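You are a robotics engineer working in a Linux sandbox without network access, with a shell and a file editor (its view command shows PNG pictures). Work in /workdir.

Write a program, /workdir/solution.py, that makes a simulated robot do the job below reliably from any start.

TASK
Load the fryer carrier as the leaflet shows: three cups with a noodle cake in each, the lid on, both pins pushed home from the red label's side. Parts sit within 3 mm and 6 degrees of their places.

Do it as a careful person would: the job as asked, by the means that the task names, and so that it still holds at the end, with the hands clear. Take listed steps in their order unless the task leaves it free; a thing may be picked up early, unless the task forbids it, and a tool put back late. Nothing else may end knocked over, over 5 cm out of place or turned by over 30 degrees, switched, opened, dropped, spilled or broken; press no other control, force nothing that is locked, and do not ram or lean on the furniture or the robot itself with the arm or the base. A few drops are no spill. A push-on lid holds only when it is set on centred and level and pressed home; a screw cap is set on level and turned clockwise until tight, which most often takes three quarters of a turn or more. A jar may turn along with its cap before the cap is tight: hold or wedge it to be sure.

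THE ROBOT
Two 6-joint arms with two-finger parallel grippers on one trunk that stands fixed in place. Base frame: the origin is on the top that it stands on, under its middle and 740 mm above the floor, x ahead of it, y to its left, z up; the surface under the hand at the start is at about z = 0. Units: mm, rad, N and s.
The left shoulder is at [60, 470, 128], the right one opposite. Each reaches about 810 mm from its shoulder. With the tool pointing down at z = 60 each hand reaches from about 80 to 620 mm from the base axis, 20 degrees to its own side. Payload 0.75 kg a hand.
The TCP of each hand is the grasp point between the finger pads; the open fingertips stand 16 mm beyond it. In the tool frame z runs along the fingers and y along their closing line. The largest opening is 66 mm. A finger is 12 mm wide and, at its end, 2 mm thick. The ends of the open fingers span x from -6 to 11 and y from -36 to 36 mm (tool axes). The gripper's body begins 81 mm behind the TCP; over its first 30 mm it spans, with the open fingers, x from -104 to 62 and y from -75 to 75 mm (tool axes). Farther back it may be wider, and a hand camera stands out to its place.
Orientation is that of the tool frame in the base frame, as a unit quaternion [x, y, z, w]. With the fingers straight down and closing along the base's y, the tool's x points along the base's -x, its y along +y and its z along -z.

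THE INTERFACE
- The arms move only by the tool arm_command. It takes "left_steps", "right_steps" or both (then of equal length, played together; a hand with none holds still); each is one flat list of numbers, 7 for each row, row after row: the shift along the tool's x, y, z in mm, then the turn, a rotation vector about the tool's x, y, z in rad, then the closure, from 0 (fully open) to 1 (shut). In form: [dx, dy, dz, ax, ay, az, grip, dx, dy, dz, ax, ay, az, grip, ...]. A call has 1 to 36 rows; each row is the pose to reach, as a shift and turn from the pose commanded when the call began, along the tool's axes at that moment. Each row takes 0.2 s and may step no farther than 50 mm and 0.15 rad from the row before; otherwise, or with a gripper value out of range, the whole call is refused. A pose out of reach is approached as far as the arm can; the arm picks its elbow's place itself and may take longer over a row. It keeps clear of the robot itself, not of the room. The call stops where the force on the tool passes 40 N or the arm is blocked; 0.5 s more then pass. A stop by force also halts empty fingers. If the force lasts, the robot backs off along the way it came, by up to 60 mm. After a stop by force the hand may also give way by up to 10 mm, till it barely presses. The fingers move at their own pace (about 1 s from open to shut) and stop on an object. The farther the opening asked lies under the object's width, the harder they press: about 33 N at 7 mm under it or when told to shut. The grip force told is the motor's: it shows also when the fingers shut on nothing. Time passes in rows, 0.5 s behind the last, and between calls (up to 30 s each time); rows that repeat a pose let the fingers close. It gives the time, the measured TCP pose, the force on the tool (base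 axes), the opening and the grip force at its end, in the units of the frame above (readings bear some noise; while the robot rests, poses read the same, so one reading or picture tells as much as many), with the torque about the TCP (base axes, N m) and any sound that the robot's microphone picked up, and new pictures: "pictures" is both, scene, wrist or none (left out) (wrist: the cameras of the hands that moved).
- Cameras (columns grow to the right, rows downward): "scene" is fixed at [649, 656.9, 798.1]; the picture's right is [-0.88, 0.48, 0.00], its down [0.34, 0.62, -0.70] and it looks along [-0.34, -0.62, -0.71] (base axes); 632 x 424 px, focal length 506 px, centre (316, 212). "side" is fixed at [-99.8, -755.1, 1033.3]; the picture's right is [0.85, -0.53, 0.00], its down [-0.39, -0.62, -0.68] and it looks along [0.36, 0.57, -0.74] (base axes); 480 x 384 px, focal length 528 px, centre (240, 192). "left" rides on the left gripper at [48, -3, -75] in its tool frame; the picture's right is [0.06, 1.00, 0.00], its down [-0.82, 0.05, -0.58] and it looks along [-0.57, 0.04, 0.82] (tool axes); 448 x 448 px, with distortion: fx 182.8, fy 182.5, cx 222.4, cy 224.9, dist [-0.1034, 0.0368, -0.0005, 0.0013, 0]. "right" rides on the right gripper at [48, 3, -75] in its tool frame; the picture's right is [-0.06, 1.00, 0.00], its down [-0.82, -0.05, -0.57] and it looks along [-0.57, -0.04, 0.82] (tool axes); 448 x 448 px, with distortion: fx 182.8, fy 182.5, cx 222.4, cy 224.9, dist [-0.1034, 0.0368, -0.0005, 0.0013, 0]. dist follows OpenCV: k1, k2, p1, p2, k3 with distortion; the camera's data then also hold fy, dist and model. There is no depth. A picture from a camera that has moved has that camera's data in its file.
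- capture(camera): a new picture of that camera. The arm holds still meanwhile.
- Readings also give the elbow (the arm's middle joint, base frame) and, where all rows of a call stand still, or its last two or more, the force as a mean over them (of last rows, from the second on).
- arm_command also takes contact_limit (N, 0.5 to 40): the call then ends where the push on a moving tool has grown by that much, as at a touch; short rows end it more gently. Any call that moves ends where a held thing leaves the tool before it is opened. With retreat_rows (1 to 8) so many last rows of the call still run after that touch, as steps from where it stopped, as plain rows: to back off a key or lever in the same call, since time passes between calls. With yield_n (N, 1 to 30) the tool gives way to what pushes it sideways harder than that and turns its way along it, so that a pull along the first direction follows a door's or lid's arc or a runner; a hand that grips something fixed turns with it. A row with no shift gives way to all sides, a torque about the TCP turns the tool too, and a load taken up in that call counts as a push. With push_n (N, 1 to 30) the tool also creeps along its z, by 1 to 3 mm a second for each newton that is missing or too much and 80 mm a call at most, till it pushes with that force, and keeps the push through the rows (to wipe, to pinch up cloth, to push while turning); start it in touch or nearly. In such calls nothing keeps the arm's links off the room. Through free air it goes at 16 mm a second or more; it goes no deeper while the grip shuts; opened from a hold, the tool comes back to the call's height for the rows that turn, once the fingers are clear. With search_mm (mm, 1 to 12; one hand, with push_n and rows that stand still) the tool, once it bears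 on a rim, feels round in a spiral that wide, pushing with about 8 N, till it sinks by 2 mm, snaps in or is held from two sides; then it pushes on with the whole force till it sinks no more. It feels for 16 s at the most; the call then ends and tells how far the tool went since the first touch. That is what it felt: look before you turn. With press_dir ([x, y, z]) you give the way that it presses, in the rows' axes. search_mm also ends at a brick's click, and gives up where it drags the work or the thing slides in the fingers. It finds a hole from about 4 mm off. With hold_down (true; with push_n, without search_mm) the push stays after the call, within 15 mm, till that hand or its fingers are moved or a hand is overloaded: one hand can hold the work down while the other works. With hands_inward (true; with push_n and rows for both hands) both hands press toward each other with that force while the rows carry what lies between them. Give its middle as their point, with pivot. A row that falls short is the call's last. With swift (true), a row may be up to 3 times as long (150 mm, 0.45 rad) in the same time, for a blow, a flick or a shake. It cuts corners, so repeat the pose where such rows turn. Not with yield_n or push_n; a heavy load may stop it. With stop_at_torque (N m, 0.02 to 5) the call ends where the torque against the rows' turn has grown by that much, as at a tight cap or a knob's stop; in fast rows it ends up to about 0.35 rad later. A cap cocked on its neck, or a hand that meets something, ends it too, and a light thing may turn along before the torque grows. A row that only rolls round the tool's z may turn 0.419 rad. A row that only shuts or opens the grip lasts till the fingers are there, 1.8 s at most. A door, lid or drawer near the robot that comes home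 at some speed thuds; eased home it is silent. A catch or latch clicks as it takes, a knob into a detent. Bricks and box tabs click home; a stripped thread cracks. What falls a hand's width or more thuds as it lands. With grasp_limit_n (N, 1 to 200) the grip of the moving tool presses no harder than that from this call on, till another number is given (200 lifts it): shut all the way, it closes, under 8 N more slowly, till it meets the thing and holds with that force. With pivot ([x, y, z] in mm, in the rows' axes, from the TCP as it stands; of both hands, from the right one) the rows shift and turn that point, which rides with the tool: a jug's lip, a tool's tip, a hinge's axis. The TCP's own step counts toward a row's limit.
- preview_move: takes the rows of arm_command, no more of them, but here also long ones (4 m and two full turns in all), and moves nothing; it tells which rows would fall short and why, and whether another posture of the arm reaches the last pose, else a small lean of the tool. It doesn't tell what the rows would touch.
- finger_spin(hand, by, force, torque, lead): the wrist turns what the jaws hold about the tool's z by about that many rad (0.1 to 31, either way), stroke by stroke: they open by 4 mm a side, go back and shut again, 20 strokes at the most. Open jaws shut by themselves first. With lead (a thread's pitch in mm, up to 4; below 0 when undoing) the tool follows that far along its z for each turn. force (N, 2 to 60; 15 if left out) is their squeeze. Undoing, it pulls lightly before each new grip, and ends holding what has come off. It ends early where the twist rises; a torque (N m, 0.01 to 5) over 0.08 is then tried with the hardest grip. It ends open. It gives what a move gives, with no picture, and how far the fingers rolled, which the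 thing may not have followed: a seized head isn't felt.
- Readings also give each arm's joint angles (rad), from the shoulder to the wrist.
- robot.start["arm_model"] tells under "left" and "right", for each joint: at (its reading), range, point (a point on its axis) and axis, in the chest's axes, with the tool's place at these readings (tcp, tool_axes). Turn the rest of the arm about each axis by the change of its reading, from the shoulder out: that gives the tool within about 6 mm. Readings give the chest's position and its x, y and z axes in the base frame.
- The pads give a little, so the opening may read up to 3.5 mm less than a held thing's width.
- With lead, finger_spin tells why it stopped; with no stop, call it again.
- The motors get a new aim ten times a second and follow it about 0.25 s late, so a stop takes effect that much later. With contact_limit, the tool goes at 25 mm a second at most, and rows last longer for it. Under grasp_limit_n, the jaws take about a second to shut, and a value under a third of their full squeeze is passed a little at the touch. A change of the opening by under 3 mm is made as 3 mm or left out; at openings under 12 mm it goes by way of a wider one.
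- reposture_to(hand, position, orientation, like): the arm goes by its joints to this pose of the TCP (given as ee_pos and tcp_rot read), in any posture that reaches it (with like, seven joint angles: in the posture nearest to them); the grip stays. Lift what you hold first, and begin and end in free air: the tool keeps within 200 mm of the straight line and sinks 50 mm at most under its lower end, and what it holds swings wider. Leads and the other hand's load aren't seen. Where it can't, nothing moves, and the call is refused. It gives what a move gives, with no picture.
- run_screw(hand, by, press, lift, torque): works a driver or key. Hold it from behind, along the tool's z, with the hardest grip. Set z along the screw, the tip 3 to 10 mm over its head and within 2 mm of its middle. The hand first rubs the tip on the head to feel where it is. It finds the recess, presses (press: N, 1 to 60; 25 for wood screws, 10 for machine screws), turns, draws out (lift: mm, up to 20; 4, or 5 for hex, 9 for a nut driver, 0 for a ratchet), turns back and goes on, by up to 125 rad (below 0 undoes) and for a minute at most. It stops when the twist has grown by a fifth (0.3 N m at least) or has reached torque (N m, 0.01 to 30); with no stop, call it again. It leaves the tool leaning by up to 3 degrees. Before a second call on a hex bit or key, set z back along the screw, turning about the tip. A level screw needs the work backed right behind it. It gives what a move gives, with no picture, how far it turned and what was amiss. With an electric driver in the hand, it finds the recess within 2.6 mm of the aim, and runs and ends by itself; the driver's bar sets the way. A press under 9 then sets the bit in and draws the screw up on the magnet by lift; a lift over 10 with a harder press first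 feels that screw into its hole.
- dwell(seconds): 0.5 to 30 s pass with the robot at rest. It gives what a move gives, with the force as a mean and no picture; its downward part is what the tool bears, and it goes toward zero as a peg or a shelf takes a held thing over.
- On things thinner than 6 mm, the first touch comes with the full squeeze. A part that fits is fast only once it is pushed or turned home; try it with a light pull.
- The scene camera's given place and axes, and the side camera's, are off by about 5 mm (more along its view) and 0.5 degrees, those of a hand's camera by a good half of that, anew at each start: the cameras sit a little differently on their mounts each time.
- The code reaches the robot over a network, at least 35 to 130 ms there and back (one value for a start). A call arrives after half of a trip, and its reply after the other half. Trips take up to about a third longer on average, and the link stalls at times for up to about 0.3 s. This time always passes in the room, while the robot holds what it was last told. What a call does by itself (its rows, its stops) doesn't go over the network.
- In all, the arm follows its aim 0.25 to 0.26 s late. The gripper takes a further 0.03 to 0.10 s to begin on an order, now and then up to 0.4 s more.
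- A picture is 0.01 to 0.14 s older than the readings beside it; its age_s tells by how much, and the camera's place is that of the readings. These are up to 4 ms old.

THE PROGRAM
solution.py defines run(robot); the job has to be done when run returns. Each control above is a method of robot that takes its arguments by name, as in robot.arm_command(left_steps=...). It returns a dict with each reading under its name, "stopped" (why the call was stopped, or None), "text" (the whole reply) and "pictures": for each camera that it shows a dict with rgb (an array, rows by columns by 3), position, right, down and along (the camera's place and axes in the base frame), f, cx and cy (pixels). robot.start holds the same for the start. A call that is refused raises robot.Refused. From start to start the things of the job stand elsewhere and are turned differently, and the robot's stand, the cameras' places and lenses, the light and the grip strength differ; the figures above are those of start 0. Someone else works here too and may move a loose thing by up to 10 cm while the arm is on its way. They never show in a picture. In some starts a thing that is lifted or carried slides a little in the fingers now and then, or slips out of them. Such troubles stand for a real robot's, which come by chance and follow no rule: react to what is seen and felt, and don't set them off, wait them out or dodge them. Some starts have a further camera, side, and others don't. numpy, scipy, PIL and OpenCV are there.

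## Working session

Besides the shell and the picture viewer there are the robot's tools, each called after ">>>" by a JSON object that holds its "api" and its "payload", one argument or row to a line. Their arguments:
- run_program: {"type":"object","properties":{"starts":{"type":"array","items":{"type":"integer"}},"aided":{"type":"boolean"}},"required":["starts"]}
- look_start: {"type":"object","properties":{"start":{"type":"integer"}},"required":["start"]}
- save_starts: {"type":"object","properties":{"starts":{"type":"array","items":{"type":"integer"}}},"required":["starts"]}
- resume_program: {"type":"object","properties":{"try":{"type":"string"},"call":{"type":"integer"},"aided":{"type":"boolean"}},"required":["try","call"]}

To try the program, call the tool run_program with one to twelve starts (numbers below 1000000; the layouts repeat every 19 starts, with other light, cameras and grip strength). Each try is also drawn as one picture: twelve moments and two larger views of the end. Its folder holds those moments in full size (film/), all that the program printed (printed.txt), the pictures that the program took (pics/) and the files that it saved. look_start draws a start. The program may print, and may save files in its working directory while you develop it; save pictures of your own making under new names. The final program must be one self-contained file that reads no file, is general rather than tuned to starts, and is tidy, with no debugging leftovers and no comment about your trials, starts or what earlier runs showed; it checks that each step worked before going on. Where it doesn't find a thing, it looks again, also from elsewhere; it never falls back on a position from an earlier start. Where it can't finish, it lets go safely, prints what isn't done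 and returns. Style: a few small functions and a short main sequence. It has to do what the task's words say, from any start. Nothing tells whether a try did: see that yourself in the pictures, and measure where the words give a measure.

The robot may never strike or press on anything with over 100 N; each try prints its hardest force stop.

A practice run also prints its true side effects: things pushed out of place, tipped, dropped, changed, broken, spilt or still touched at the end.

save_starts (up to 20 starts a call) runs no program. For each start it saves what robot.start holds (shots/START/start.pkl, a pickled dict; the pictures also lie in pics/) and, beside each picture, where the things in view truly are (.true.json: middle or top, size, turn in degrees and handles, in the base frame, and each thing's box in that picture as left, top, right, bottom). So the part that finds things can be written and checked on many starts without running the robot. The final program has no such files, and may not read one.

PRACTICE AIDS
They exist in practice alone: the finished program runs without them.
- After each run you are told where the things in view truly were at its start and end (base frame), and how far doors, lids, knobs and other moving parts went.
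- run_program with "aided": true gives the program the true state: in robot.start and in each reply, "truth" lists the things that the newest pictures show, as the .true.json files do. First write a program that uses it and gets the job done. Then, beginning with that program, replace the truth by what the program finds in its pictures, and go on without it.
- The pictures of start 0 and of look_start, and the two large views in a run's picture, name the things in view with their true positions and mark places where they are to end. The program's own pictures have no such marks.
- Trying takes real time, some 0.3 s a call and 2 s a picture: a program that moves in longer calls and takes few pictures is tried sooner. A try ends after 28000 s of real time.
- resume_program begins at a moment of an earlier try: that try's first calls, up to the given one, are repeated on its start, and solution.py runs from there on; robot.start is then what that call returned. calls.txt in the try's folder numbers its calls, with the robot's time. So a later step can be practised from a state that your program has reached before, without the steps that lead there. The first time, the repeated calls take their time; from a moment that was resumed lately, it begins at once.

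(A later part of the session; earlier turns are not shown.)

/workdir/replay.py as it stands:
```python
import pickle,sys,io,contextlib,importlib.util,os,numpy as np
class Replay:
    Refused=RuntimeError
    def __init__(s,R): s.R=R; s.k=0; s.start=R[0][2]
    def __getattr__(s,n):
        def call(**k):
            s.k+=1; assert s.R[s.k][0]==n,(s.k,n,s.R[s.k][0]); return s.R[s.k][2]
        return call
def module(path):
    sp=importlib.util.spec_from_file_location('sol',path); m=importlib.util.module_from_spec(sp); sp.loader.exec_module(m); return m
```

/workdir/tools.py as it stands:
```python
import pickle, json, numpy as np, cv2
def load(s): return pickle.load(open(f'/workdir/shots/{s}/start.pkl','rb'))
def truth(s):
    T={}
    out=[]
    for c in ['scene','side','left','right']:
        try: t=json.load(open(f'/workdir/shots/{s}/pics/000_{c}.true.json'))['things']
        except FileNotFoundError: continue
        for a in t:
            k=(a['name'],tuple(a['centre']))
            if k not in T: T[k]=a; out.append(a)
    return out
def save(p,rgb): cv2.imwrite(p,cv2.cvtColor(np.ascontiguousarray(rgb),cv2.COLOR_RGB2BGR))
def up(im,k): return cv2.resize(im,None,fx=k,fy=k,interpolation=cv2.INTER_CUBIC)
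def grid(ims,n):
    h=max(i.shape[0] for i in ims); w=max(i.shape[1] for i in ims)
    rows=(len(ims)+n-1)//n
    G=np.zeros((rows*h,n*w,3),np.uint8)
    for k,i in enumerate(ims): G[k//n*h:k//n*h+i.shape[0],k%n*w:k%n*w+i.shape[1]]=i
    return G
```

```bash
cd /workdir && cat src/p8_job.py dev.py; cat pins.py
```

```text
# ---------------------------------------------------------------- the steps of the job

MIDDLE = (280, 0)


def pin_seat(y, depth=SHANK, roll=0):
    return frame((depth - 8 - PIN_TIP, y, HOLE), (roll, 0, 0))


def seated(cell, kind, y):
    return next((thing for thing in cell.known(kind)
                 if thing.holder is cell.carrier and abs(thing.seat[1, 3] - y) < 20), None)


def is_in_place(cell, view, thing):
    if thing.kind is CAKE:
        top = carry(inv(view.camera()) @ thing.pose(), circle(np.array((0, 0, 36)), 12)[:, :3])
        return view.shows(top).mean() > 0.6 and view.colour("yellow")[view.cells(top[view.shows(top)])].mean() > 0.5
    pose, score = cell.measure(view, thing, thing.pose(), spread(1.5, 1.5))
    off = step_of(inv(thing.pose()) @ pose)
    return score > GOOD and norm(off[:2]) < 5 and abs(off[2]) < 7 and norm(off[3:5]) < 0.1


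def sits_at(cell, arm, thing, seat, from_here):
    """Whether a part is seen in its seat in the carrier, at once or from another side."""
    thing.attach(cell.carrier, seat)
    for _ in itertools.chain([None] * from_here, visit(cell, arm, thing)):
        if is_in_place(cell, look(cell, arm, cell.carrier), thing):
            return True
    thing.lose()
    return False


def bring(cell, kind, seat):
    """Bring a cup, a cake or the lid to its seat and let go of it; returns the arm and the part."""
    lowest = cell.carrier.pose() @ raised(seat, 25 * (kind is CAKE))
    arm = fetch(cell, kind, functools.partial(ways_to, cell, Thing(Belief(), kind), lowest)).arm
    thing, entry = arm.load, GRASPS[kind].entry
    turn = best_turn(cell, arm, thing, lowest, inv(thing.seat))[1]

    def goal(above=0, aside=0):
        return cell.carrier.pose() @ flat(aside, 0, above) @ seat @ turn @ inv(thing.seat)

    cell.go_above(arm, goal(0, -70 * (kind is LID)))
    look(cell, arm, cell.carrier)
    if kind is LID:
        arm.slide(goal(max(entry + 10, arm.pose()[2, 3] - goal()[2, 3] - 15)), 15)
    arm.slide(goal(entry + 10), 15)
    look(cell, arm, cell.carrier)
    arm.settle(goal(entry), (0.8, 0.8, 2.5), 10)
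    cell.carrier.loosen(1, 0.5)
    if kind is CAKE:
        release = goal(RIM + 5 - carry(goal(), hand_points(40))[:, 2].min())
        arrived = lower(arm, release, 3) and arm.settle(release, (1.2, 1.2, 2), 5)
        arrived = arrived or norm(gap_between(release, arm.pose())[:3]) < 3
    else:
        arrived = feel_in(arm, goal(entry - 13)) and lower(arm, goal(-1), 3)
        check_load(cell, arm, cell.capture(arm))
        arrived = arrived and (inv(cell.carrier.pose()) @ thing.pose())[2, 3] < seat[2, 3] + 4
    if not arrived:
        raise Setback(f"the {kind.name} doesn't go in")
    thing.attach(cell.carrier, seat @ turn)
    let_go(arm)
    return arm, thing


def set_in(cell, kind, y, height):
    """Fill a seat, unless a part that got away already sits in it."""
    seat = flat(0, y, height)
    stray = seated(cell, kind, y) or next(iter(cell.missing(kind)), None)
    nearest = min(cell.arms, key=lambda arm: norm((cell.carrier.pose() @ seat)[:3, 3] - arm.shoulder))
    if not (stray and sits_at(cell, nearest, stray, seat, False)):
        if not sits_at(cell, *bring(cell, kind, seat), seat, True):
            raise Setback(f"the {kind.name} doesn't sit in its place")


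def braces(cell, arm, y):
    """Ways to press the shut fingers on the lid, the nearer to the post the better: cost, pose and hull."""
    tips, options = inv(frame(FINGER[1] * (1, 0, 1))), []
    points = [(0, along, RIM + (31 if abs(along) < 28 else 4)) for along in (-75, -42, -15, 15, 42, 75)]
    for point, heading, pitch in itertools.product(points, np.arange(12) * np.pi / 6, (0.2, 0.45, 0.65, 0.85)):
        grip = hand_down(point, heading, pitch) @ tips
        cost = effort(cell, arm, cell.carrier.pose() @ raised(grip, 8), 0) + abs(point[1] - y) / 35
        if cost < np.inf and (joints := arm.solve(cell.carrier.pose() @ grip)) is not None:
            options.append((cost, grip, arm.hull(joints, 0)))
    return sorted(options, key=lambda option: option[0])


def ways_to_post(cell, y, holds):
    """Ways to feed a pin into the post while the other hand holds the carrier down."""
    ways, braces_of, gap = [], functools.cache(lambda arm: braces(cell, arm, y)), GRASPS[PIN].opening
    for (arm, grip), roll in itertools.product(holds, (0, -0.25, 0.25)):
        poses = [cell.carrier.pose() @ raised(pin_seat(y, depth, roll), up) @ grip
                 for depth, up in ((20, 0), (-12, 0), (-12, 70))]
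        cost = max(effort(cell, arm, pose, gap) for pose in poses) + 6 * abs(roll) + 3 * (grip[0, 0] > 0)
        if cost < np.inf:
            hull, best = np.vstack([arm.hull(arm.solve(pose), gap) for pose in poses]), (np.inf,)
            for more, hold, other_hull in braces_of(cell.other(arm)):
                room = room_between(hull, other_hull) if more < best[0] else 0
                best = cheapest([best, (more + 10 / room if room > 1 else np.inf, hold)])
            ways += [Way(cost + best[0], arm, grip, roll, best[1])] if best[0] < np.inf else []
    return ways


def brace(cell, arm, grip):
    """Hold the carrier down by pressing the shut fingers on the lid."""
    cell.go_above(arm, cell.carrier.pose() @ grip)
    look(cell, arm, cell.carrier)
    arm.set_fingers(0, 10)
    pose = cell.carrier.pose() @ grip
    arm.slide(raised(pose, 45), 15)
    arm.settle(raised(pose, 35), (3, 3, 5))
    arm.bracing = True
    lower(arm, pose, 2)
    arm.send([np.zeros(6)] * 10, push_n=25, hold_down=True, press_dir=[float(v) for v in -arm.pose()[2, :3]])
    cell.carrier.loosen(6, 1.5)


def unbrace(arm):
    if arm.bracing:
        arm.bracing = False
        arm.rise(CRUISE - 10)
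        arm.set_fingers(OPEN)


def insert_pin(cell, arm, y, roll):
    """Feed the pin into its post, look by look, until the gripper can span its head and the post."""
    pin = arm.load

    def goal(depth, aside=(0, 0)):
        return cell.carrier.pose() @ frame((0, *aside)) @ pin_seat(y, depth, roll) @ inv(pin.seat)

    def push(depth, aside=(0, 0)):
        arm.slide(goal(depth, aside), 3)
        look(cell, arm, cell.carrier)
        return (inv(cell.carrier.pose()) @ pin.pose())[0, 3] + 8 + PIN_TIP

    cell.go_above(arm, goal(-12))
    look(cell, arm, cell.carrier)
    arm.slide(raised(goal(-12), 12), 15)
    depths = [push(-9)]
    try:
        for aside in ((0, 0), (0, 0), (0, 1.5), (0, -1.5), (1.5, 0), (-1.5, 0)):
            arm.settle(goal(-2.5, aside), (1.2, 1.2, 0.7), 8, carry(pin.seat, (PIN_TIP, 0, 0)))
            depths = [push(4, aside)]
            depths += [push(5, aside)] if depths[-1] < 3 else []
            if depths[-1] > 2.5:
                break
            push(-4)
        while 2.5 < depths[-1] < 20 and (len(depths) < 4 or depths[-1] > depths[-4] + 2.5):
            depths.append(push(depths[-1] + 6))
        if depths[-1] < 11:
            raise Setback("the pin doesn't go in")
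    except Setback:
        arm.slide(flat(*cell.carrier.pose()[:2, 0] * -max(depths[-1] + 10, 1)) @ arm.pose(), 4)
        raise
    pin.attach(cell.carrier, pin_seat(y, depths[-1], roll))
    let_go(arm)


def plan_squeeze(cell, y, depth):
    """The arm and its pose on the carrier for one finger on the pin's head and one behind the post, over the hole."""
    span = 16 + PIN_HEAD + PIN_TIP - depth
    grips = [frame((8 - span / 2, y, HOLE), (tilt, 0, 0)) @ frame(turn=(0, -0.11, 0))
             @ hand_down((0, 0, 3), heading) @ frame((-3.5, 0, -16))
             for tilt in np.linspace(-0.75, 0.75, 11) for heading in (-np.pi / 2, np.pi / 2)]
    return cheapest((effort(cell, arm, cell.carrier.pose() @ grip, OPEN, cell.known(PIN)), arm, grip)
                    for arm in cell.arms for grip in grips)


def close_on_carrier(cell, arm, grip, opening):
    """Bring the open fingers down to a pose on the carrier, and shut them."""
    cell.go_above(arm, cell.carrier.pose() @ grip)
    arm.set_fingers(opening)
    look(cell, arm, cell.carrier)
    arm.slide(raised(cell.carrier.pose() @ grip, 30), 15)
    look(cell, arm, cell.carrier)
    pose = cell.carrier.pose() @ grip
    arm.settle(raised(pose, 20), (1, 1, 2))
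    lower(arm, raised(pose, 1), 1.5)
    arm.settle(pose, (1.5, 1.5, 0.9), 5)
    arm.set_fingers(0, 200)
    arm.send([np.zeros(6)] * 3)
    cell.carrier.loosen(4, 2)


def squeeze_pin(cell, pin, y):
    """Push the pin home; the fingers' gap and a picture tell that it is."""
    cost, arm, grip = plan_squeeze(cell, y, pin.seat[0, 3] + 8 + PIN_TIP)
    if cost == np.inf:
        raise Setback("a pin is out of reach")
    close_on_carrier(cell, arm, grip, OPEN)
    gap = arm.gap
    arm.set_fingers(min(gap + 12, OPEN))
    arm.rise(arm.pose()[2, 3] + 45, 8)
    view = look(cell, arm, cell.carrier)
    pose, score = cell.measure(view, pin, cell.carrier.pose() @ pin_seat(y), spread((6, 1, 1), (12, 2, 2)))
    if score > GOOD:
        pin.seat = flat((inv(cell.carrier.pose()) @ pose)[0, 3], y, HOLE)
    elif gap < 30:
        pin.lose()
    if score <= GOOD or not 38 < gap < 41.5 or pin.seat[0, 3] < pin_seat(y)[0, 3] - 2:
        raise Setback("the pin is not home")


def pin_effort(cell, posts, shift):
    """How awkward the worst of these posts would be with the carrier shifted."""
    cell.belief.state[cell.carrier.slot] += shift
    pose, riders = cell.carrier.pose(), [thing for thing in cell.things if cell.carrier in (thing, thing.holder)]
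    cost = np.inf
    if not any(shift) or cell.room_for(CARRIER, pose, riders) > 8:
        cost = max(plan_squeeze(cell, y, 20)[0]
                   + (0 if seated(cell, PIN, y) else cheapest(ways_to_post(cell, y, holds_on(cell, PIN)))[0])
                   for y in posts)
        cost = min(cost, 100 + norm(pose[:2, 3] - MIDDLE))
    cell.belief.state[cell.carrier.slot] -= shift
    return cost


def ease_carrier(cell, posts):
    """Where a post can't be worked on well, draw the carrier a little way by the lid's knob."""
    cost, lid = pin_effort(cell, posts, np.zeros(3)), seated(cell, LID, 0)
    if cost < (100 if cell.carrier_drawn else 15):
        return
    shifts = [35 * np.array((np.cos(angle), np.sin(angle), 0)) for angle in np.arange(8) * np.pi / 4]
    eased, shift = cheapest((pin_effort(cell, posts, shift), shift) for shift in shifts)
    if eased + 2 < cost:
        for arm in cell.arms:
            empty_hand(cell, arm)
        plan = plan_pick(cell, lid, lid.pose(), ways_to(cell, lid, raised(frame(shift) @ lid.pose(), 10), holds_on(cell, LID)))
        if not plan.way:
            raise Setback("the carrier can't be drawn nearer")
        arm = plan.way.arm
        close_on_carrier(cell, arm, lid.seat @ plan.grip, GRASPS[LID].opening)
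        arm.slide(frame(shift) @ arm.pose(), 4)
        cell.carrier.put(frame(shift) @ cell.carrier.pose(), 6, 4)
        cell.carrier_drawn = True
        arm.set_fingers(GRASPS[LID].opening)
        arm.rise(arm.pose()[2, 3] + 65)
        look(cell, arm, cell.carrier)


def lock(cell, y):
    ease_carrier(cell, [post for post in POSTS if post >= y])
    if not seated(cell, PIN, y):
        way = fetch(cell, PIN, functools.partial(ways_to_post, cell, y))
        brace(cell, cell.other(way.arm), way.brace)
        insert_pin(cell, way.arm, y, way.roll)
        cell.park(way.arm)
        unbrace(cell.other(way.arm))
    squeeze_pin(cell, seated(cell, PIN, y), y)


def get_ready(cell):
    """Find everything, and calibrate both arms on the carrier."""
    for thing in cell.things:
        thing.lose()
    views = search(cell, [], (CARRIER,))
    identify(cell, views, (LEAFLET,))
    for arm in cell.arms:
        calibrate(cell, arm)
    identify(cell, views, (LEAFLET, DISH))
    search(cell, views, PARTS)


def recover(cell):
    """Get the hands clear and look for whatever has been lost."""
    cell.moved_last.troubled.append(cell.moved_last.joints)
    views = []
    for arm in sorted(cell.arms, key=lambda arm: arm.bracing):
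        if arm.load and abs(arm.gap - GRASPS[arm.load.kind].width) >= 6:
            arm.load.lose()
            arm.load = None
        unbrace(arm)
        if not arm.load and arm.gap < OPEN - 5:
            arm.set_fingers(min(arm.gap + 15, OPEN))
        if arm.pose()[2, 3] < CRUISE + 20:
            arm.rise(CRUISE + 40)
            views.append(cell.capture(arm))
    return views


def withdraw(cell):
    for arm in cell.arms:
        empty_hand(cell, arm)
        cell.park(arm)


def attempt(cell, step, *arguments):
    """Try a step until it works; False if it never does."""
    for tries in range(7):
        try:
            if tries:
                views = recover(cell)
                search(cell, views, PARTS) if step in (set_in, lock) else None
            step(cell, *arguments)
            return True
        except (Setback, cell.robot.Refused, np.linalg.LinAlgError) as trouble:
            print("Setback:", trouble)
    return False


def run(robot):
    cell = Cell(robot)
    for arm in cell.arms:
        find_fingers(cell, arm, View(robot.start["pictures"][arm.side], arm))
    steps = [("finding the parts", get_ready),
             *[(f"cup {k}", set_in, CUP, y, FLOOR) for k, y in enumerate(WELLS, 1)],
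             *[(f"cake {k}", set_in, CAKE, y, FLOOR + 3.5) for k, y in enumerate(WELLS, 1)],
             ("lid", set_in, LID, 0, RIM),
             *[(f"pin {k}", lock, y) for k, y in enumerate(POSTS, 1)]]
    while steps and attempt(cell, *steps[0][1:]):
        print("Done:", steps.pop(0)[0])
    if steps:
        print("Not done:", ", ".join(step[0] for step in steps))
    attempt(cell, withdraw)
# ---- development aids
import pickle, time as _time, builtins, sys, os, inspect
REC=[]; OVER=[0]; QUIET=[False]; MOVES=[]; CAMS={}; TRUTH=[None]; CELL=[None]
LOG=open('log.txt','w'); T0=_time.process_time()
def print(*a,**k):
    if not QUIET[0]: builtins.print(*a,**k,file=LOG,flush=True)
    if a and str(a[0]).startswith(('Setback','Not done','CRASH')): builtins.print('[%d]'%(len(REC)-1),*[str(x)[:150] for x in a])
    if a and str(a[0]).startswith('Done') and not QUIET[0]: builtins.print('   call',len(REC)-1,'cpu %.0f'%(_time.process_time()-T0),tr(),file=LOG,flush=True)
def tr(): return ' '.join('%s(%d,%d,%d|%d,%d)'%(t['name'][-4:].strip(),*t['centre'],t['yaw'],t['tilt']) for t in TRUTH[0] or [] if t['centre'][2]>24 and 'leaf' not in t['name'])
class Tap:
    def __init__(s,robot):
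        s.robot=robot; s.start=robot.start; s.Refused=robot.Refused; s.n=0; s.pre=[]
        if robot.start.get('time_s',1)>0.01 and os.path.exists('/workdir/resume.txt'):
            run,n=open('/workdir/resume.txt').read().split()
            s.pre=pickle.load(open(f'/workdir/runs/{run}/rec.pkl','rb'))[:int(n)+1]; s.start=s.pre[0][2]
        REC.append(('start',{},s.start)); TRUTH[0]=s.start.get('truth')
    def __getattr__(s,name):
        f=getattr(s.robot,name)
        def call(**k):
            s.n+=1; QUIET[0]=s.n<len(s.pre)
            if QUIET[0]: assert s.pre[s.n][0]==name,('desync',s.n)
            r=s.pre[s.n][2] if QUIET[0] else f(**k); REC.append((name,k,r))
            if r.get('truth') and r.get('pictures'): TRUTH[0]=r['truth']
            x=[l[:200] for l in r['text'].split('\n') if not l.startswith(('left_','right_','chest','time','truth','left joints','right joints','pictures','stops so far','taken'))]
            if x or r['stopped']: print('   [%d]'%s.n,x or r['stopped'])
            return r
        return call
np.set_printoptions(precision=1,suppress=True,linewidth=200)
def show(e): return '%s %s'%(np.round(e[:3],1),np.round(np.degrees(e[3:]),1))
_follow=Arm.follow
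def follow_logged(self,course,**k):
    q0,p0=self.joints,self.play.copy()
    try: _follow(self,course,**k)
    finally: MOVES.append((len(REC)-1,self.side,q0,p0,np.array(course),self.joints,self.softness(self.joints)))
Arm.follow=follow_logged
_settle=Arm.settle
def settle_logged(self,pose,*a,**k):
    n=len(REC); r=_settle(self,pose,*a,**k); print('  settle',r,len(REC)-n,show(gap_between(self.pose(),pose))); return r
Arm.settle=settle_logged
_fing=Arm.set_fingers
def fing_logged(self,o,*a):
    _fing(self,o,*a)
    if o==0 or abs(self.gap-o)>2: print('  fingers [%d]'%(len(REC)-1),self.side,o,self.gap,self.cell.reply[self.side+'_finger_force'])
Arm.set_fingers=fing_logged
_lower=lower
def lower(arm,pose,*a):
    n=len(REC); r=_lower(arm,pose,*a); print('  lower [%d]'%(len(REC)-1),r,len(REC)-n,show(gap_between(arm.pose(),pose)),arm.cell.reply[arm.side+'_force']); return r
_feel=feel_in
def feel_in(arm,pose):
    n=len(REC); r=_feel(arm,pose); print('  feel [%d]'%(len(REC)-1),r,len(REC)-n,show(gap_between(arm.pose(),pose)),arm.cell.reply[arm.side+'_force']); return r
_pe=pin_effort
def pin_effort(cell,posts,shift):
    r=_pe(cell,posts,shift); print('  pin_effort',shift,'%.1f'%r); return r
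_pick=pick
def pick(cell,plan):
    g=plan.thing.pose()@plan.grip
    print('PICK [%d]'%(len(REC)-1),plan.thing.kind.name,plan.way.arm.side,'cost %.1f'%plan.cost,g[:3,3],'pitch %.2f'%np.arccos(-g[2,2]),plan.way.arm.solve(g)); return _pick(cell,plan)
_capture=Cell.capture
def capture_logged(self,c):
    v=_capture(self,c); v.call=len(REC)-1; return v
Cell.capture=capture_logged
_fit=View.fit
def fit_logged(self,outline_at,layer,guess,cov):
    f=_fit(self,outline_at,layer,guess,cov)
    fr=sys._getframe(1); th=fr.f_locals.get('thing'); name=th.kind.name if th else '-'
    cam=self.camera(); OVER[0]+=1; call=getattr(self,'call',0); CAMS[call]=cam
    print('  fit %d [%d] %s %s %.2f len %d moved %s at %s'%(OVER[0],call,fr.f_code.co_name[:4],name,f.score,f.length,show(gap_between(cam@f.pose,cam@guess)),np.round((cam@f.pose)[:3,3],1)))
    if QUIET[0]: return f
    im=cv2.resize(self.picture['rgb'],None,fx=2,fy=2,interpolation=cv2.INTER_CUBIC)
    o=outline_at(f.pose); X=carry(f.pose,o[:,:3])
    for u in self.project(X[self.shows(X)]): cv2.circle(im,tuple(int(v) for v in np.round(u*2+.5)),1,(255,0,255),-1)
    cv2.putText(im,'%d %s %.2f'%(OVER[0],name,f.score),(5,25),0,.8,(255,255,0),2)
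    os.makedirs('ov',exist_ok=True); cv2.imwrite('ov/%03d.jpg'%OVER[0],im[:700,:,::-1] if self.arm else im[:,:,::-1],[1,80])
    return f
View.fit=fit_logged
def truth_pose(t):
    n=t['name']; c=np.array(t['centre']); a=np.radians(t['yaw'])
    if 'fryer' in n: return CARRIER,flat(c[0],c[1],0,a+np.pi/2)@flat(-74.5,0)
    if 'cup' in n: return CUP,flat(c[0],c[1],c[2]-23)
    if 'noodle' in n: return CAKE,flat(c[0],c[1],c[2]-18)
    if 'lid' in n: return LID,flat(c[0],c[1],c[2]-15.5,a+np.pi/2)
    if 'pin' in n: return PIN,flat(c[0],c[1],c[2],a+np.pi/2)@flat(-17,0)
    if 'dish' in n: return DISH,flat(c[0],c[1],0,a+np.pi/2)
    if 'leaflet' in n: return LEAFLET,flat(c[0],c[1],0,a+np.pi/2)
    return None,None
if os.path.exists('/workdir/stub_identify'):
    def identify(cell,views,kinds=None):
        T=[t for v in views for t in REC[v.call][2].get('truth',[])]
        for t in T[::-1]:
            k,p=truth_pose(t)
            free=[x for x in cell.things if x.kind is k and not x.found]
            if k in kinds and free and p[2,3]<12 and all(norm((o.pose()-p)[:2,3])>20 for o in cell.known(k)): free[0].put(p,4,3)
_confirm=confirm
def confirm(cell,views,thing,pose):
    r=_confirm(cell,views,thing,pose); T=[truth_pose(t) for v in views for t in REC[v.call][2].get('truth',[])] if len(REC)>1 else []
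    e=min([(norm((thing.pose()-p)[:2,3]),np.degrees(yaw_of(thing.pose()@inv(p)))) for k,p in T if k is thing.kind],default=(-1,0))
    print('CONFIRM [%d]'%(len(REC)-1),thing.kind.name,r,pose[:2,3],thing.pose()[:2,3],'%.0f'%np.degrees(yaw_of(thing.pose())),'err %.1f %.0f'%e if r else ''); return r
_run=run
_cell=Cell.__init__
def cell_init(self,r): _cell(self,r); CELL[0]=self
Cell.__init__=cell_init
def run(robot):
    try: _run(Tap(robot))
    except Exception:
        import traceback; print('CRASH'); print(traceback.format_exc()); raise
    finally:
        pickle.dump(REC,open('rec.pkl','wb')); pickle.dump((MOVES,CAMS,CELL[0].belief.state),open('moves.pkl','wb'))
if os.path.exists('/workdir/survey_only'):
    def _run(robot):
        cell=Cell(robot)
        for arm in cell.arms: find_fingers(cell, arm, View(robot.start["pictures"][arm.side], arm))
        get_ready(cell)
import sys,glob,pickle,os,numpy as np
for d in sorted(sum([glob.glob('/workdir/runs/'+a) for a in sys.argv[1:]],[])):
    if not os.path.exists(d+'/rec.pkl'): continue
    R=pickle.load(open(d+'/rec.pkl','rb')); last=None; o=[]
    for k,(n,a,r) in enumerate(R):
        if n=='arm_command': last=r
        if n!='capture' or a['camera'] not in('left','right') or not r.get('truth') or not last: continue
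        side=a['camera']
        if not 14<last[side+'_finger_gap']<20: continue
        T=r['truth']; c=[t for t in T if 'fryer' in t['name']]
        if not c: continue
        c=c[0]; an=np.radians(c['yaw']+90); M=np.array([[np.cos(an),np.sin(an)],[-np.sin(an),np.cos(an)]])
        for t in T:
            if 'pin' in t['name'] and 55<t['centre'][2]<80 and np.linalg.norm(np.array(t['centre'])-last[side+'_ee_pos'])<45:
                p=M@(np.array(t['centre'][:2])-c['centre'][:2])+(74.5,0); F=M@np.array(last[side+'_force'][:2])
                dep=p[0]+29+8
                if dep<-7: o.append('\n   [%d] %s y%+d:'%(k,side[0],p[1]))
                o.append('%.0f(z%d t%d F%.0f,%.0f)'%(dep,t['centre'][2],t['tilt'],-F[0],last[side+'_force'][2]))
    print(os.path.basename(d),' '.join(o))
```

```bash
cd /workdir && ls runs | tr '\n' ' '; python3 pins.py '010*' '011*' '012*' '013*' '014*' | cut -c1-420
```

```text
002_start2 003_start0 004_start0 004_start10 004_start11 005_start0 006_start0 007_start0 008_start0 009_start0 010_start0 011_start20 011_start21 011_start22 011_start24 011_start25 011_start26 011_start27 011_start30 012_start21 013_start40 013_start42 013_start44 013_start47 013_start48 013_start50 013_start51 013_start52 013_start53 013_start54 013_start55 013_start56 014_start57 014_start58 014_start59 014_start60 014_start63 014_start73 010_start0 
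   [293] r y-111: -14(z66 t2 F-0,4) -0(z70 t0 F9,-2) 4(z68 t3 F10,2) 6(z68 t2 F12,2) 10(z67 t2 F13,4) 16(z67 t1 F14,0) 22(z67 t2 F12,2) 
   [363] l y+114: -10(z65 t2 F0,5) 2(z67 t0 F6,-1) 8(z67 t2 F10,1) 12(z67 t1 F10,2) 16(z67 t1 F11,0) 22(z67 t0 F12,2)
011_start20 
   [372] r y-110: -13(z66 t1 F-1,4) -0(z69 t1 F6,-4) 4(z68 t2 F5,1) 7(z67 t1 F9,-0) 11(z67 t1 F10,-2) 16(z67 t1 F10,-1) 24(z67 t0 F12,-0) 
   [440] l y+112: -10(z64 t3 F-0,4) 2(z68 t3 F12,-2) 4(z68 t3 F17,2) 9(z68 t2 F19,1) 16(z67 t0 F20,3) 22(z67 t0 F19,3)
011_start21 
011_start22 
   [303] r y-111: -11(z63 t2 F-1,3) 0(z62 t2 F9,-1) 0(z64 t2 F11,-8) 0(z65 t2 F9,-4) -7(z65 t1 F1,5) 4(z67 t1 F10,0) 9(z66 t1 F12,3) 10(z66 t2 F13,4) 12(z66 t2 F12,9) 15(z66 t2 F11,4) 16(z66 t2 F14,10) 17(z66 t2 F14,11) 23(z67 t2 F11,9) 30(z67 t2 F17,10) 
   [450] l y+111: -13(z67 t1 F-1,4) 1(z68 t1 F9,-3) 3(z68 t2 F13,-1) 6(z67 t2 F16,0) 9(z67 t1 F18,1) 14(z67 t1 F19,1) 20(z67 t0 F15,2)
011_start24 
   [305] r y-110: -10(z66 t2 F-1,5) 2(z69 t2 F9,-2) 5(z68 t2 F14,2) 9(z67 t1 F15,2) 15(z67 t0 F15,-1) 20(z67 t0 F15,0) 
   [370] l y+113: -9(z63 t2 F-2,5) 2(z67 t2 F10,-2) 4(z67 t1 F14,1) 10(z67 t1 F11,2) 15(z67 t1 F15,0) 20(z67 t1 F15,-0) 27(z67 t1 F14,0)
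011_start25 
   [293] r y-109: -11(z61 t3 F10,1) 2(z67 t2 F15,-0) 7(z68 t2 F18,-1) 14(z68 t2 F17,-1) 24(z67 t0 F20,0)
011_start26 
011_start27 
011_start30 
   [311] r y-111: -12(z65 t1 F-0,4) -1(z66 t3 F5,-2) 2(z68 t3 F7,-0) 7(z68 t2 F8,3) 13(z67 t1 F10,3) 19(z67 t0 F10,2) 25(z67 t1 F10,1) 
   [378] l y+114: -9(z61 t2 F-0,4) 2(z67 t2 F10,-0) 4(z67 t2 F14,1) 10(z67 t1 F9,2) 14(z68 t2 F15,1) 21(z67 t0 F14,2) 27(z67 t0 F14,2)
013_start40 
013_start42 
013_start44 
013_start47 
013_start48 
013_start50 
013_start51 
013_start52 
013_start53 
013_start54 
013_start55 
013_start56 
014_start58 
   [324] r y-114: -12(z67 t5 F-0,4) -0(z69 t7 F8,-3) -0(z68 t10 F-0,1) -0(z68 t13 F-3,-2) 1(z70 t14 F6,-2) 1(z71 t14 F6,0) 0(z66 t15 F1,1) 3(z72 t17 F4,-2) 3(z72 t17 F6,3) 10(z72 t26 F2,7) 17(z75 t28 F5,1) 19(z76 t29 F1,2) 20(z76 t30 F8,13) 
   [415] r y-113: -8(z67 t178 F0,3) 3(z68 t178 F9,-3) 5(z68 t178 F8,-4) 9(z67 t179 F-3,-2) 8(z69 t174 F12,-3) 12(z69 t174 F15,-2) 11(z69 t174 F20,-3) 12(z69 t174 F20,-2) 14(z69 t175 F22,-1) 16(z68 t176 F14,1) 17(z68 t177 F23,-6) 17(z68 t177 F24,-7) 19(z68 t177 F7,4) 
   [496] l y+112: -8(z66 t3 F-0,4) 4(z68 t5 F14,-2) 4(z68 t5 F16,3) 8(z67 t2 F17,4) 12(z67 t0 F18,3) 18(z67 t0 F19,5) 22(z67 t1 F20,7)
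014_start59 
014_start73 
   [315] r y-111: -9(z67 t5 F-1,4) 0(z72 t4 F3,-3) 0(z70 t2 F5,6) 2(z66 t1 F1,4) -1(z69 t1 F3,-2) 3(z68 t1 F4,-3) 7(z67 t1 F5,-0) 9(z66 t2 F4,-3) 11(z67 t2 F8,-12) 12(z67 t2 F10,-13) 13(z67 t2 F6,-12) 17(z67 t1 F10,-12) 17(z68 t3 F11,-8) 18(z68 t4 F13,-5) 18(z68 t4 F14,-2) 
   [408] l y+110: -11(z67 t2 F1,5) 3(z68 t3 F4,-1) 4(z67 t1 F1,3) 8(z66 t3 F4,4) 9(z66 t3 F9,5) 11(z66 t3 F13,10) 9(z66 t3 F13,6) -6(z67 t3 F2,5) 4(z66 t3 F10,-4) 8(z66 t4 F5,-1) 10(z66 t4 F15,7)
```

```bash
cd /workdir && ls runs/014_start58 runs/011_start20 | head -40; grep -n "PICK.*pin\|Setback\|Done" runs/014_start58/log.txt runs/014_start73/log.txt runs/011_start20/log.txt runs/011_start24/log.txt | cut -c1-200; cat lg.sh
```

```text
runs/011_start20:
calls.txt
film
film.png
log.txt
moves.pkl
ov
pics
printed.txt
rec.pkl
solution.py

runs/014_start58:
calls.txt
film
film.png
log.txt
moves.pkl
ov
pics
printed.txt
rec.pkl
solution.py
runs/014_start58/log.txt:81:Done: finding the parts
runs/014_start58/log.txt:101:Done: cup 1
runs/014_start58/log.txt:121:Done: cup 2
runs/014_start58/log.txt:141:Done: cup 3
runs/014_start58/log.txt:159:Done: cake 1
runs/014_start58/log.txt:177:Done: cake 2
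runs/014_start58/log.txt:205:Done: cake 3
runs/014_start58/log.txt:225:Done: lid
runs/014_start58/log.txt:228:PICK [272] pin left cost 0.9 [ 74.5 136.   20.6] pitch 0.05 [ 1.5  0.1  2.1 -0.   0.8 -0.3]
runs/014_start58/log.txt:238:PICK [296] pin right cost 10.4 [162.8  -1.9  20.6] pitch 0.05 [ 1.4  0.6  1.5 -0.1  1.1  1.4]
runs/014_start58/log.txt:289:Setback: the pin is not home
runs/014_start58/log.txt:293:PICK [386] pin right cost 12.2 [209.6  24.1  19.6] pitch 0.25 [ 1.4  0.7  1.3 -0.3  1.1 -1.5]
runs/014_start58/log.txt:342:Done: pin 1
runs/014_start58/log.txt:345:PICK [467] pin left cost 9.8 [ 75.7 293.   19.6] pitch 0.25 [ 1.5 -0.1  2.5 -0.1  1.  -0.2]
runs/014_start58/log.txt:382:Done: pin 2
runs/014_start73/log.txt:79:Done: finding the parts
runs/014_start73/log.txt:99:Done: cup 1
runs/014_start73/log.txt:119:Done: cup 2
runs/014_start73/log.txt:139:Done: cup 3
runs/014_start73/log.txt:157:Done: cake 1
runs/014_start73/log.txt:175:Done: cake 2
runs/014_start73/log.txt:193:Done: cake 3
runs/014_start73/log.txt:213:Done: lid
runs/014_start73/log.txt:231:PICK [265] pin left cost 1.2 [ 35.1 199.2  20.6] pitch 0.05 [ 1.6 -0.   2.4  0.   0.8 -0.2]
runs/014_start73/log.txt:241:PICK [284] pin right cost 12.3 [249.   -7.5  18.4] pitch 0.45 [1.1 0.4 1.8 0.4 0.5 2.4]
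runs/014_start73/log.txt:295:Done: pin 1
runs/014_start73/log.txt:298:PICK [378] pin left cost 10.4 [ 72.6 296.9  20.8] pitch 0.25 [ 1.7 -0.2  2.6 -0.2  1.   2.6]
runs/014_start73/log.txt:327:Setback: the pin doesn't go in
runs/014_start73/log.txt:346:Setback: the left arm stopped in row 3 (right hand): the force on the tool passed its limit at 47 N (the readings are from after the stop); the commanded pose is now the m
runs/014_start73/log.txt:348:Setback: the left arm stopped in row 3 (left hand): the held thing left the tool; the commanded pose is now the measured one
runs/014_start73/log.txt:352:PICK [465] pin left cost 13.1 [ 22.8 331.8  20.8] pitch 0.25 [ 2.  -0.3  2.7 -0.2  1.   2.7]
runs/014_start73/log.txt:355:Setback: the pin is not where it was
runs/014_start73/log.txt:408:Setback: no pin is found
runs/014_start73/log.txt:452:PICK [618] pin left cost 8.9 [ 65.4 209.9  20.6] pitch 0.05 [ 1.5 -0.1  2.4  0.   0.8  0.2]
runs/014_start73/log.txt:455:Setback: the pin is not where it was
runs/014_start73/log.txt:459:PICK [624] pin left cost 9.5 [ 64.4 242.7  20.6] pitch 0.05 [ 1.6 -0.1  2.5 -0.1  0.8  1.6]
runs/014_start73/log.txt:463:Setback: the pin is not where it was
runs/011_start20/log.txt:13:Done: finding the parts
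runs/011_start20/log.txt:32:Done: cup 1
runs/011_start20/log.txt:49:Setback: the cup doesn't go in
runs/011_start20/log.txt:52:Setback: no cup can be brought to its place
runs/011_start20/log.txt:70:Done: cup 2
runs/011_start20/log.txt:89:Done: cup 3
runs/011_start20/log.txt:106:Done: cake 1
runs/011_start20/log.txt:123:Done: cake 2
runs/011_start20/log.txt:151:Done: cake 3
runs/011_start20/log.txt:170:Done: lid
runs/011_start20/log.txt:172:PICK [315] pin left cost 0.9 [ 80.6 138.8  20.6] pitch 0.05 [ 1.5  0.1  2.2 -0.   0.8 -0.3]
runs/011_start20/log.txt:183:PICK [341] pin right cost 10.2 [162.4  -2.1  20.6] pitch 0.05 [ 1.4  0.6  1.5 -0.1  1.1  1.5]
runs/011_start20/log.txt:220:Done: pin 1
runs/011_start20/log.txt:222:PICK [412] pin left cost 8.7 [ 79.7 296.   19.6] pitch 0.25 [ 1.5 -0.1  2.5 -0.1  1.  -0.2]
runs/011_start20/log.txt:257:Done: pin 2
runs/011_start24/log.txt:13:Done: finding the parts
runs/011_start24/log.txt:32:Done: cup 1
runs/011_start24/log.txt:51:Done: cup 2
runs/011_start24/log.txt:70:Done: cup 3
runs/011_start24/log.txt:87:Done: cake 1
runs/011_start24/log.txt:104:Done: cake 2
runs/011_start24/log.txt:121:Done: cake 3
runs/011_start24/log.txt:140:Done: lid
runs/011_start24/log.txt:142:PICK [252] pin left cost 0.7 [279.2 235.9  20.6] pitch 0.05 [ 0.8  0.1  2.2 -0.   0.9  1.8]
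runs/011_start24/log.txt:152:PICK [275] pin right cost 8.9 [161.2  -0.6  20.6] pitch 0.05 [ 1.4  0.5  1.5 -0.   1.1  1.4]
runs/011_start24/log.txt:187:Done: pin 1
runs/011_start24/log.txt:189:PICK [342] pin left cost 9.2 [225.4 385.3  20.6] pitch 0.05 [ 0.4 -0.3  2.7  0.1  0.8 -0.9]
runs/011_start24/log.txt:226:Done: pin 2
#!/bin/bash
# lg.sh RUN FROM TO : log lines between two call numbers
awk -v a=$2 -v b=$3 '{ if (match($0,/\[[0-9]+\]/)) c=substr($0,RSTART+1,RLENGTH-2)+0; if (c>=a && c<=b) print }' runs/$1/log.txt | cut -c1-${4:-200}
```

```bash
cd /workdir && ./lg.sh 014_start58 296 350 170; echo; ./lg.sh 011_start20 341 392 170; grep -n "def insert_pin" -A32 runs/011_start20/solution.py;  grep -n "def check_load" -A14 runs/011_start20/solution.py
```

```text
PICK [296] pin right cost 10.4 [162.8  -1.9  20.6] pitch 0.05 [ 1.4  0.6  1.5 -0.1  1.1  1.4]
  fit 141 [301] obse pin 0.72 len 172 moved [ 1.   0.1 -0.6] [-0.  -0.  -0.4] at [161.7  -1.8   8.4]
  fit 142 [303] obse pin 0.72 len 254 moved [-1.6  0.4  0.5] [ 0.  -0.   0.2] at [159.8  -1.4   9.5]
  settle True 1 [ 0.7 -0.  -1. ] [-0.4 -0.  -0. ]
  lower [306] True 2 [-0.3  0.3 -0.7] [ 0.  -0.  -0.1] [0.7, 4.0, 5.3]
  settle True 0 [-0.3  0.3 -0.7] [ 0.  -0.  -0.1]
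  fingers [307] right 0 17.4 32.3
  fit 143 [309] meas pin 0.66 len 206 moved [0.2 0.2 0.6] [-0.1  5.2  0.4] at [159.6  -0.7  46.3]
  fit 144 [313] obse carrier 0.71 len 717 moved [-1.4 -1.6  0.3] [-0.3  0.1 -0.1] at [319.5 123.2   0.3]
  fingers [314] left 0 0.0 10.6
  settle True 1 [-1.1 -0.4  0.9] [-0.4  0.4  0.3]
  lower [318] True 2 [ 0.6 -0.7  1.1] [-0.2 -0.   0. ] [2.3, -0.6, 8.3]
  fit 145 [321] meas pin 0.67 len 206 moved [ 0.2 -0.1 -0. ] [-0.2 -0.3 -1. ] at [246.1  18.6 152.4]
  fit 146 [321] obse carrier 0.66 len 430 moved [-0.6 -2.2 -0.9] [-0.2 -0.1 -0. ] at [320.3 122.4  -0.9]
  fit 147 [324] meas pin 0.66 len 205 moved [-0.4  0.1  0.4] [0.3 2.4 0.9] at [243.8  17.4  66.8]
  fit 148 [324] obse carrier 0.67 len 416 moved [-0.2  1.6  0.2] [-0.   0.   0.1] at [320.2 124.6   0.2]
  settle True 4 [0.9 0.  0.3] [ 0.3  0.4 -0.1]
  fit 149 [330] meas pin 0.70 len 187 moved [-0.3  0.1  0.7] [ 0.4  3.1 -0.1] at [256.2  18.8  68.1]
  fit 150 [330] obse carrier 0.69 len 460 moved [ 1.  -0.4 -0.1] [ 0.1 -0.  -0. ] at [321.4 123.8  -0.1]
  fit 151 [332] meas pin 0.68 len 182 moved [-0.5  0.   0.7] [ 0.2  2.4 -0.2] at [256.3  20.   66.3]
  fit 152 [332] obse carrier 0.67 len 474 moved [ 0.9 -0.4 -0.3] [ 0.   0.  -0.2] at [321.6 123.5  -0.3]
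  fit 153 [334] meas pin 0.64 len 182 moved [-0.4  0.   0.5] [ 0.1  1.  -0.4] at [255.8  17.6  66.4]
  fit 154 [334] obse carrier 0.70 len 521 moved [0.4 0.1 0.4] [ 0.   0.  -0.1] at [321.3 123.9   0.4]
  settle True 4 [-0.3  0.  -0.6] [-0.1  0.   0.1]
  fit 155 [340] meas pin 0.69 len 179 moved [-0.2  0.   0.3] [0.1 0.  0.4] at [256.9  19.7  69.2]
  fit 156 [340] obse carrier 0.69 len 485 moved [0.9 0.1 0.4] [ 0.1 -0.  -0.2] at [321.8 123.9   0.4]
  fit 157 [342] meas pin 0.71 len 173 moved [-0.1  0.1  0.2] [0.2 0.3 0.5] at [256.6  19.2  69.8]
  fit 158 [342] obse carrier 0.69 len 533 moved [0.4 0.1 0.5] [ 0.1 -0.  -0.1] at [321.4 123.9   0.5]
  fit 159 [344] meas pin 0.69 len 172 moved [0.  0.1 0.1] [0.4 0.9 0.6] at [255.3  14.9  64.1]
  fit 160 [344] obse carrier 0.68 len 532 moved [-0.5  0.5  0.4] [0.1 0.  0. ] at [320.5 124.4   0.4]
  settle True 2 [-0.2  0.7 -0.4] [ 0.1 -0.2 -0.2]
  fit 161 [348] meas pin 0.71 len 166 moved [-0.2  0.   0.2] [-0.   0.8 -0.3] at [259.   17.7  69.2]
  fit 162 [348] obse carrier 0.70 len 503 moved [0.6 0.  0. ] [ 0.   0.  -0.2] at [321.5 123.9   0. ]
  fit 163 [350] meas pin 0.72 len 162 moved [-0.4  0.   0.5] [ 0.1  0.7 -0.3] at [258.9  19.1  69.7]
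  fit 164 [350] obse carrier 0.70 len 557 moved [ 0.3 -0.3 -0.4] [-0.   0.  -0.1] at [321.2 123.6  -0.4]

PICK [341] pin right cost 10.2 [162.4  -2.1  20.6] pitch 0.05 [ 1.4  0.6  1.5 -0.1  1.1  1.5]
  fit 94 [346] obse pin 0.72 len 171 moved [ 0.7  2.9 -0.5] [-0.  -0.   0.5] at [161.2   0.8   8.5]
  fit 95 [348] obse pin 0.72 len 261 moved [-1.2  0.9  0.4] [ 0.1 -0.   0.3] at [159.7   1.    9.4]
  settle True 3 [ 1.1 -0.6 -1.2] [-0.2  0.  -0.1]
  lower [353] True 2 [-1.7  1.1  0.4] [0.2 0.1 0.1] [-0.3, 2.0, 4.6]
  settle True 1 [-0.   1.   0.4] [ 0.2 -0.1  0.1]
  fingers [355] right 0 17.5 26.6
  fit 96 [357] meas pin 0.65 len 234 moved [ 0.2  0.  -0. ] [-0.  -0.9 -0.2] at [160.1   1.1  45.6]
  fit 97 [361] obse carrier 0.72 len 692 moved [-2.4 -0.6 -1.1] [-0.   0.4 -0.3] at [321.5 125.2  -1.1]
  fingers [362] left 0 0.0 0.1
  settle True 1 [ 0.2 -0.9 -1.8] [-0.1  0.  -0.2]
  lower [366] True 2 [ 1.9 -0.8  1.8] [-0.6 -0.2  0.2] [3.8, -2.0, 9.6]
  fit 98 [369] meas pin 0.68 len 234 moved [-0.1  0.   0.2] [0.1 0.1 0.3] at [243.4  19.6 150.7]
  fit 99 [369] obse carrier 0.67 len 366 moved [-0.6  0.9  0.8] [ 0.1 -0.1 -0.1] at [323.4 126.5   0.8]
  fit 100 [372] meas pin 0.70 len 234 moved [-0.1  0.   0.1] [-0.1 -0.5 -0.1] at [246.9  21.9  65.5]
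  fit 101 [372] obse carrier 0.69 len 347 moved [-3.  -0.4  0.4] [-0.1  0.1  0.4] at [320.5 125.9   0.4]
  settle True 3 [ 1.3 -0.3  0.4] [0.1 0.2 0.3]
  fit 102 [377] meas pin 0.69 len 227 moved [-0.1  0.1  0. ] [-0.  -0.2 -0.2] at [260.2  19.4  68.6]
  fit 103 [377] obse carrier 0.72 len 355 moved [ 2.3  0.1 -1. ] [ 0.  -0.  -0.2] at [324.1 126.   -1. ]
  fit 104 [379] meas pin 0.68 len 220 moved [ 0. -0. -0.] [ 0.1  1.1 -0. ] at [263.2  19.2  68.5]
  fit 105 [379] obse carrier 0.70 len 373 moved [ 1.1  0.2 -0.1] [ 0.1 -0.  -0.1] at [323.9 126.1  -0.1]
  fit 106 [381] meas pin 0.69 len 209 moved [ 0.3 -0.  -0.3] [-0.  -0.6 -0.1] at [267.1  18.7  67.1]
  fit 107 [381] obse carrier 0.72 len 401 moved [ 1.2 -0.7 -0.6] [-0.  -0.  -0.2] at [324.3 125.2  -0.6]
  fit 108 [383] meas pin 0.65 len 204 moved [-0.2  0.1  0.2] [0.2 0.4 0.1] at [270.6  18.6  66.9]
  fit 109 [383] obse carrier 0.70 len 476 moved [ 0.6 -0.3 -0.6] [ 0.  -0.1  0. ] at [324.  125.4  -0.6]
  fit 110 [385] meas pin 0.68 len 189 moved [ 0.  -0.   0.1] [-0.1  0.  -0.4] at [276.   17.9  67.6]
  fit 111 [385] obse carrier 0.69 len 513 moved [0.4 0.1 0.5] [ 0.1 -0.1  0. ] at [324.  125.7   0.5]
  fit 112 [387] meas pin 0.69 len 168 moved [-0.2  0.   0.5] [0.1 0.3 0. ] at [283.6  17.4  67.9]
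  fit 113 [387] obse carrier 0.72 len 538 moved [0.  0.2 0.5] [ 0.1 -0.1  0.1] at [323.6 125.7   0.5]
1217:def insert_pin(cell, arm, y, roll):
1218-    """Feed the pin into its post, look by look, until the gripper can span its head and the post."""
1219-    pin = arm.load
1220-
1221-    def goal(depth):
1222-        return cell.carrier.pose() @ pin_seat(y, depth, roll) @ inv(pin.seat)
1223-
1224-    cell.go_above(arm, goal(-15))
1225-    look(cell, arm, cell.carrier)
1226-    arm.slide(raised(goal(-15), 12), 15)
1227-    arm.slide(goal(-10), 6)
1228-    look(cell, arm, cell.carrier)
1229-    arm.settle(goal(-3), (1.5, 1.5, 0.8), 8, carry(pin.seat, (PIN_TIP, 0, 0)))
1230-    depths = [-3]
1231-    try:
1232-        while depths[-1] < 20 and (len(depths) < 4 or depths[-1] > depths[-4] + 2.5):
1233-            arm.slide(goal(depths[-1] + 6), 3)
1234-            look(cell, arm, cell.carrier)
1235-            depths.append((inv(cell.carrier.pose()) @ pin.pose())[0, 3] + 8 + PIN_TIP)
1236-        if depths[-1] < 11:
1237-            raise Setback("the pin doesn't go in")
1238-    except Setback:
1239-        arm.slide(flat(*cell.carrier.pose()[:2, 0] * -(depths[-1] + 18)) @ arm.pose(), 4)
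1240-        raise
1241-    pin.attach(cell.carrier, pin_seat(y, depths[-1], roll))
1242-    let_go(arm)
1243-
1244-
1245-def squeeze_pin(cell, pin, y):
1246-    """Push the pin home with one finger on its head and the other behind the post, above the hole."""
1247-    span = PIN_HEAD - pin.seat[0, 3] + 8
1248-    grips = [frame((8 - span / 2, y, HOLE), (tilt, 0, 0)) @ frame(turn=(0, -0.11, 0))
1249-             @ hand_down((0, 0, 3), heading) @ frame((-3.5, 0, -16))
998:def check_load(cell, arm, view):
999-    """Measure how the part sits in the fingers."""
1000-    thing = arm.load
1001-    if abs(arm.gap - GRASPS[thing.kind].width) < 6:
1002-        for shift, degrees in ((2, 3), (7, 15)):
1003-            sliding = spread((shift, 0.4, shift), (1, degrees, 1))
1004-            pose, score = cell.measure(view, thing, thing.pose(), moved_spread(inv(thing.seat) @ PINCH, sliding))
1005-            if score > GOOD + 0.05:
1006-                thing.seat = inv(arm.pose()) @ pose
1007-                return
1008-    raise Setback(f"the {thing.kind.name} has slipped")
1009-
1010-
1011-def look(cell, arm, thing, shift=4, degrees=2):
1012-    """Check the hand's load and the place of a thing on the table in a new picture."""
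```

```bash
cd /workdir && cat > crop.py <<'E'
import sys,cv2,numpy as np
run=sys.argv[1]; x0,y0,x1,y1=map(int,sys.argv[2].split(','))
ims=[cv2.imread(f'runs/{run}/ov/{int(k):03d}.jpg')[y0:y1,x0:x1] for k in sys.argv[3:]]
cv2.imwrite('v/r.png',cv2.resize(np.hstack(ims),None,fx=1.5,fy=1.5,interpolation=cv2.INTER_CUBIC))
E
python3 crop.py 014_start58 340,280,560,640 143 147 149 163; cat rv.py ds.py | head -80
```

```text
import sys,pickle,numpy as np,cv2
from tools import *
def rec(run): return pickle.load(open(f'/workdir/runs/{run}/rec.pkl','rb'))
if __name__=='__main__':
    R=rec(sys.argv[1]); ims=[]
    for k in sys.argv[2:]:
        n,a,r=R[int(k)]
        for c,p in r['pictures'].items():
            im=p['rgb'].copy()
            if c in('left','right'): im=up(im[90:340,80:370],1.6)
            cv2.putText(im,f'{k} {c}',(4,16),0,.5,(255,255,0),1); ims.append(im)
    save('v/r.png',grid(ims,3))
import sys,glob,os,pickle; os.environ['OMP_NUM_THREADS']=os.environ['OPENBLAS_NUM_THREADS']='1'
from replay import *; from rv import rec; from tools import *
from numpy.linalg import inv,norm
os.makedirs('/tmp/w',exist_ok=True); os.chdir('/tmp/w'); m=module('/workdir/solution.py'); m.QUIET[0]=True
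np.set_printoptions(precision=1,suppress=True,linewidth=200)
class Run:
    def __init__(s,name,calibrated=True):
        s.R=R=rec(name); s.name=name
        class Rb: start=R[0][2]
        s.cell=m.Cell(Rb); s.moves,s.cams,st=pickle.load(open(f'/workdir/runs/{name}/moves.pkl','rb'))
        if calibrated: s.cell.belief.state[:42]=st[:42]
        s.caps=[k for k,r in enumerate(R) if r[0]=='capture']
    def view(s,k):
        s.cell.reply=next(r[2] for r in s.R[k::-1] if r[0]!='capture'); cam=s.R[k][1]['camera']
        arm={a.side:a for a in s.cell.arms}.get(cam); v=m.View(s.R[k][2]["pictures"][cam],arm,s.cell.gains[cam],[a.pose() for a in s.cell.arms if a is not arm]); v.call=k; return v
    def truth(s,k): return [(*m.truth_pose(t),t) for t in s.R[k][2].get('truth',[])]
def runs(pat): return sorted(os.path.basename(r) for r in glob.glob('/workdir/runs/'+pat) if os.path.exists(r+'/rec.pkl'))
def draw(v,pose,outline,im=None,k=1,col=(255,0,255)):
    im=up(v.picture['rgb'],k).copy() if im is None else im; X=m.carry(pose,outline[:,:3])
    for u in v.project(X[v.shows(X)]): cv2.circle(im,tuple(int(x) for x in np.round(u*k+(k-1)/2)),1 if k>1 else 0,col,-1)
    return im
```

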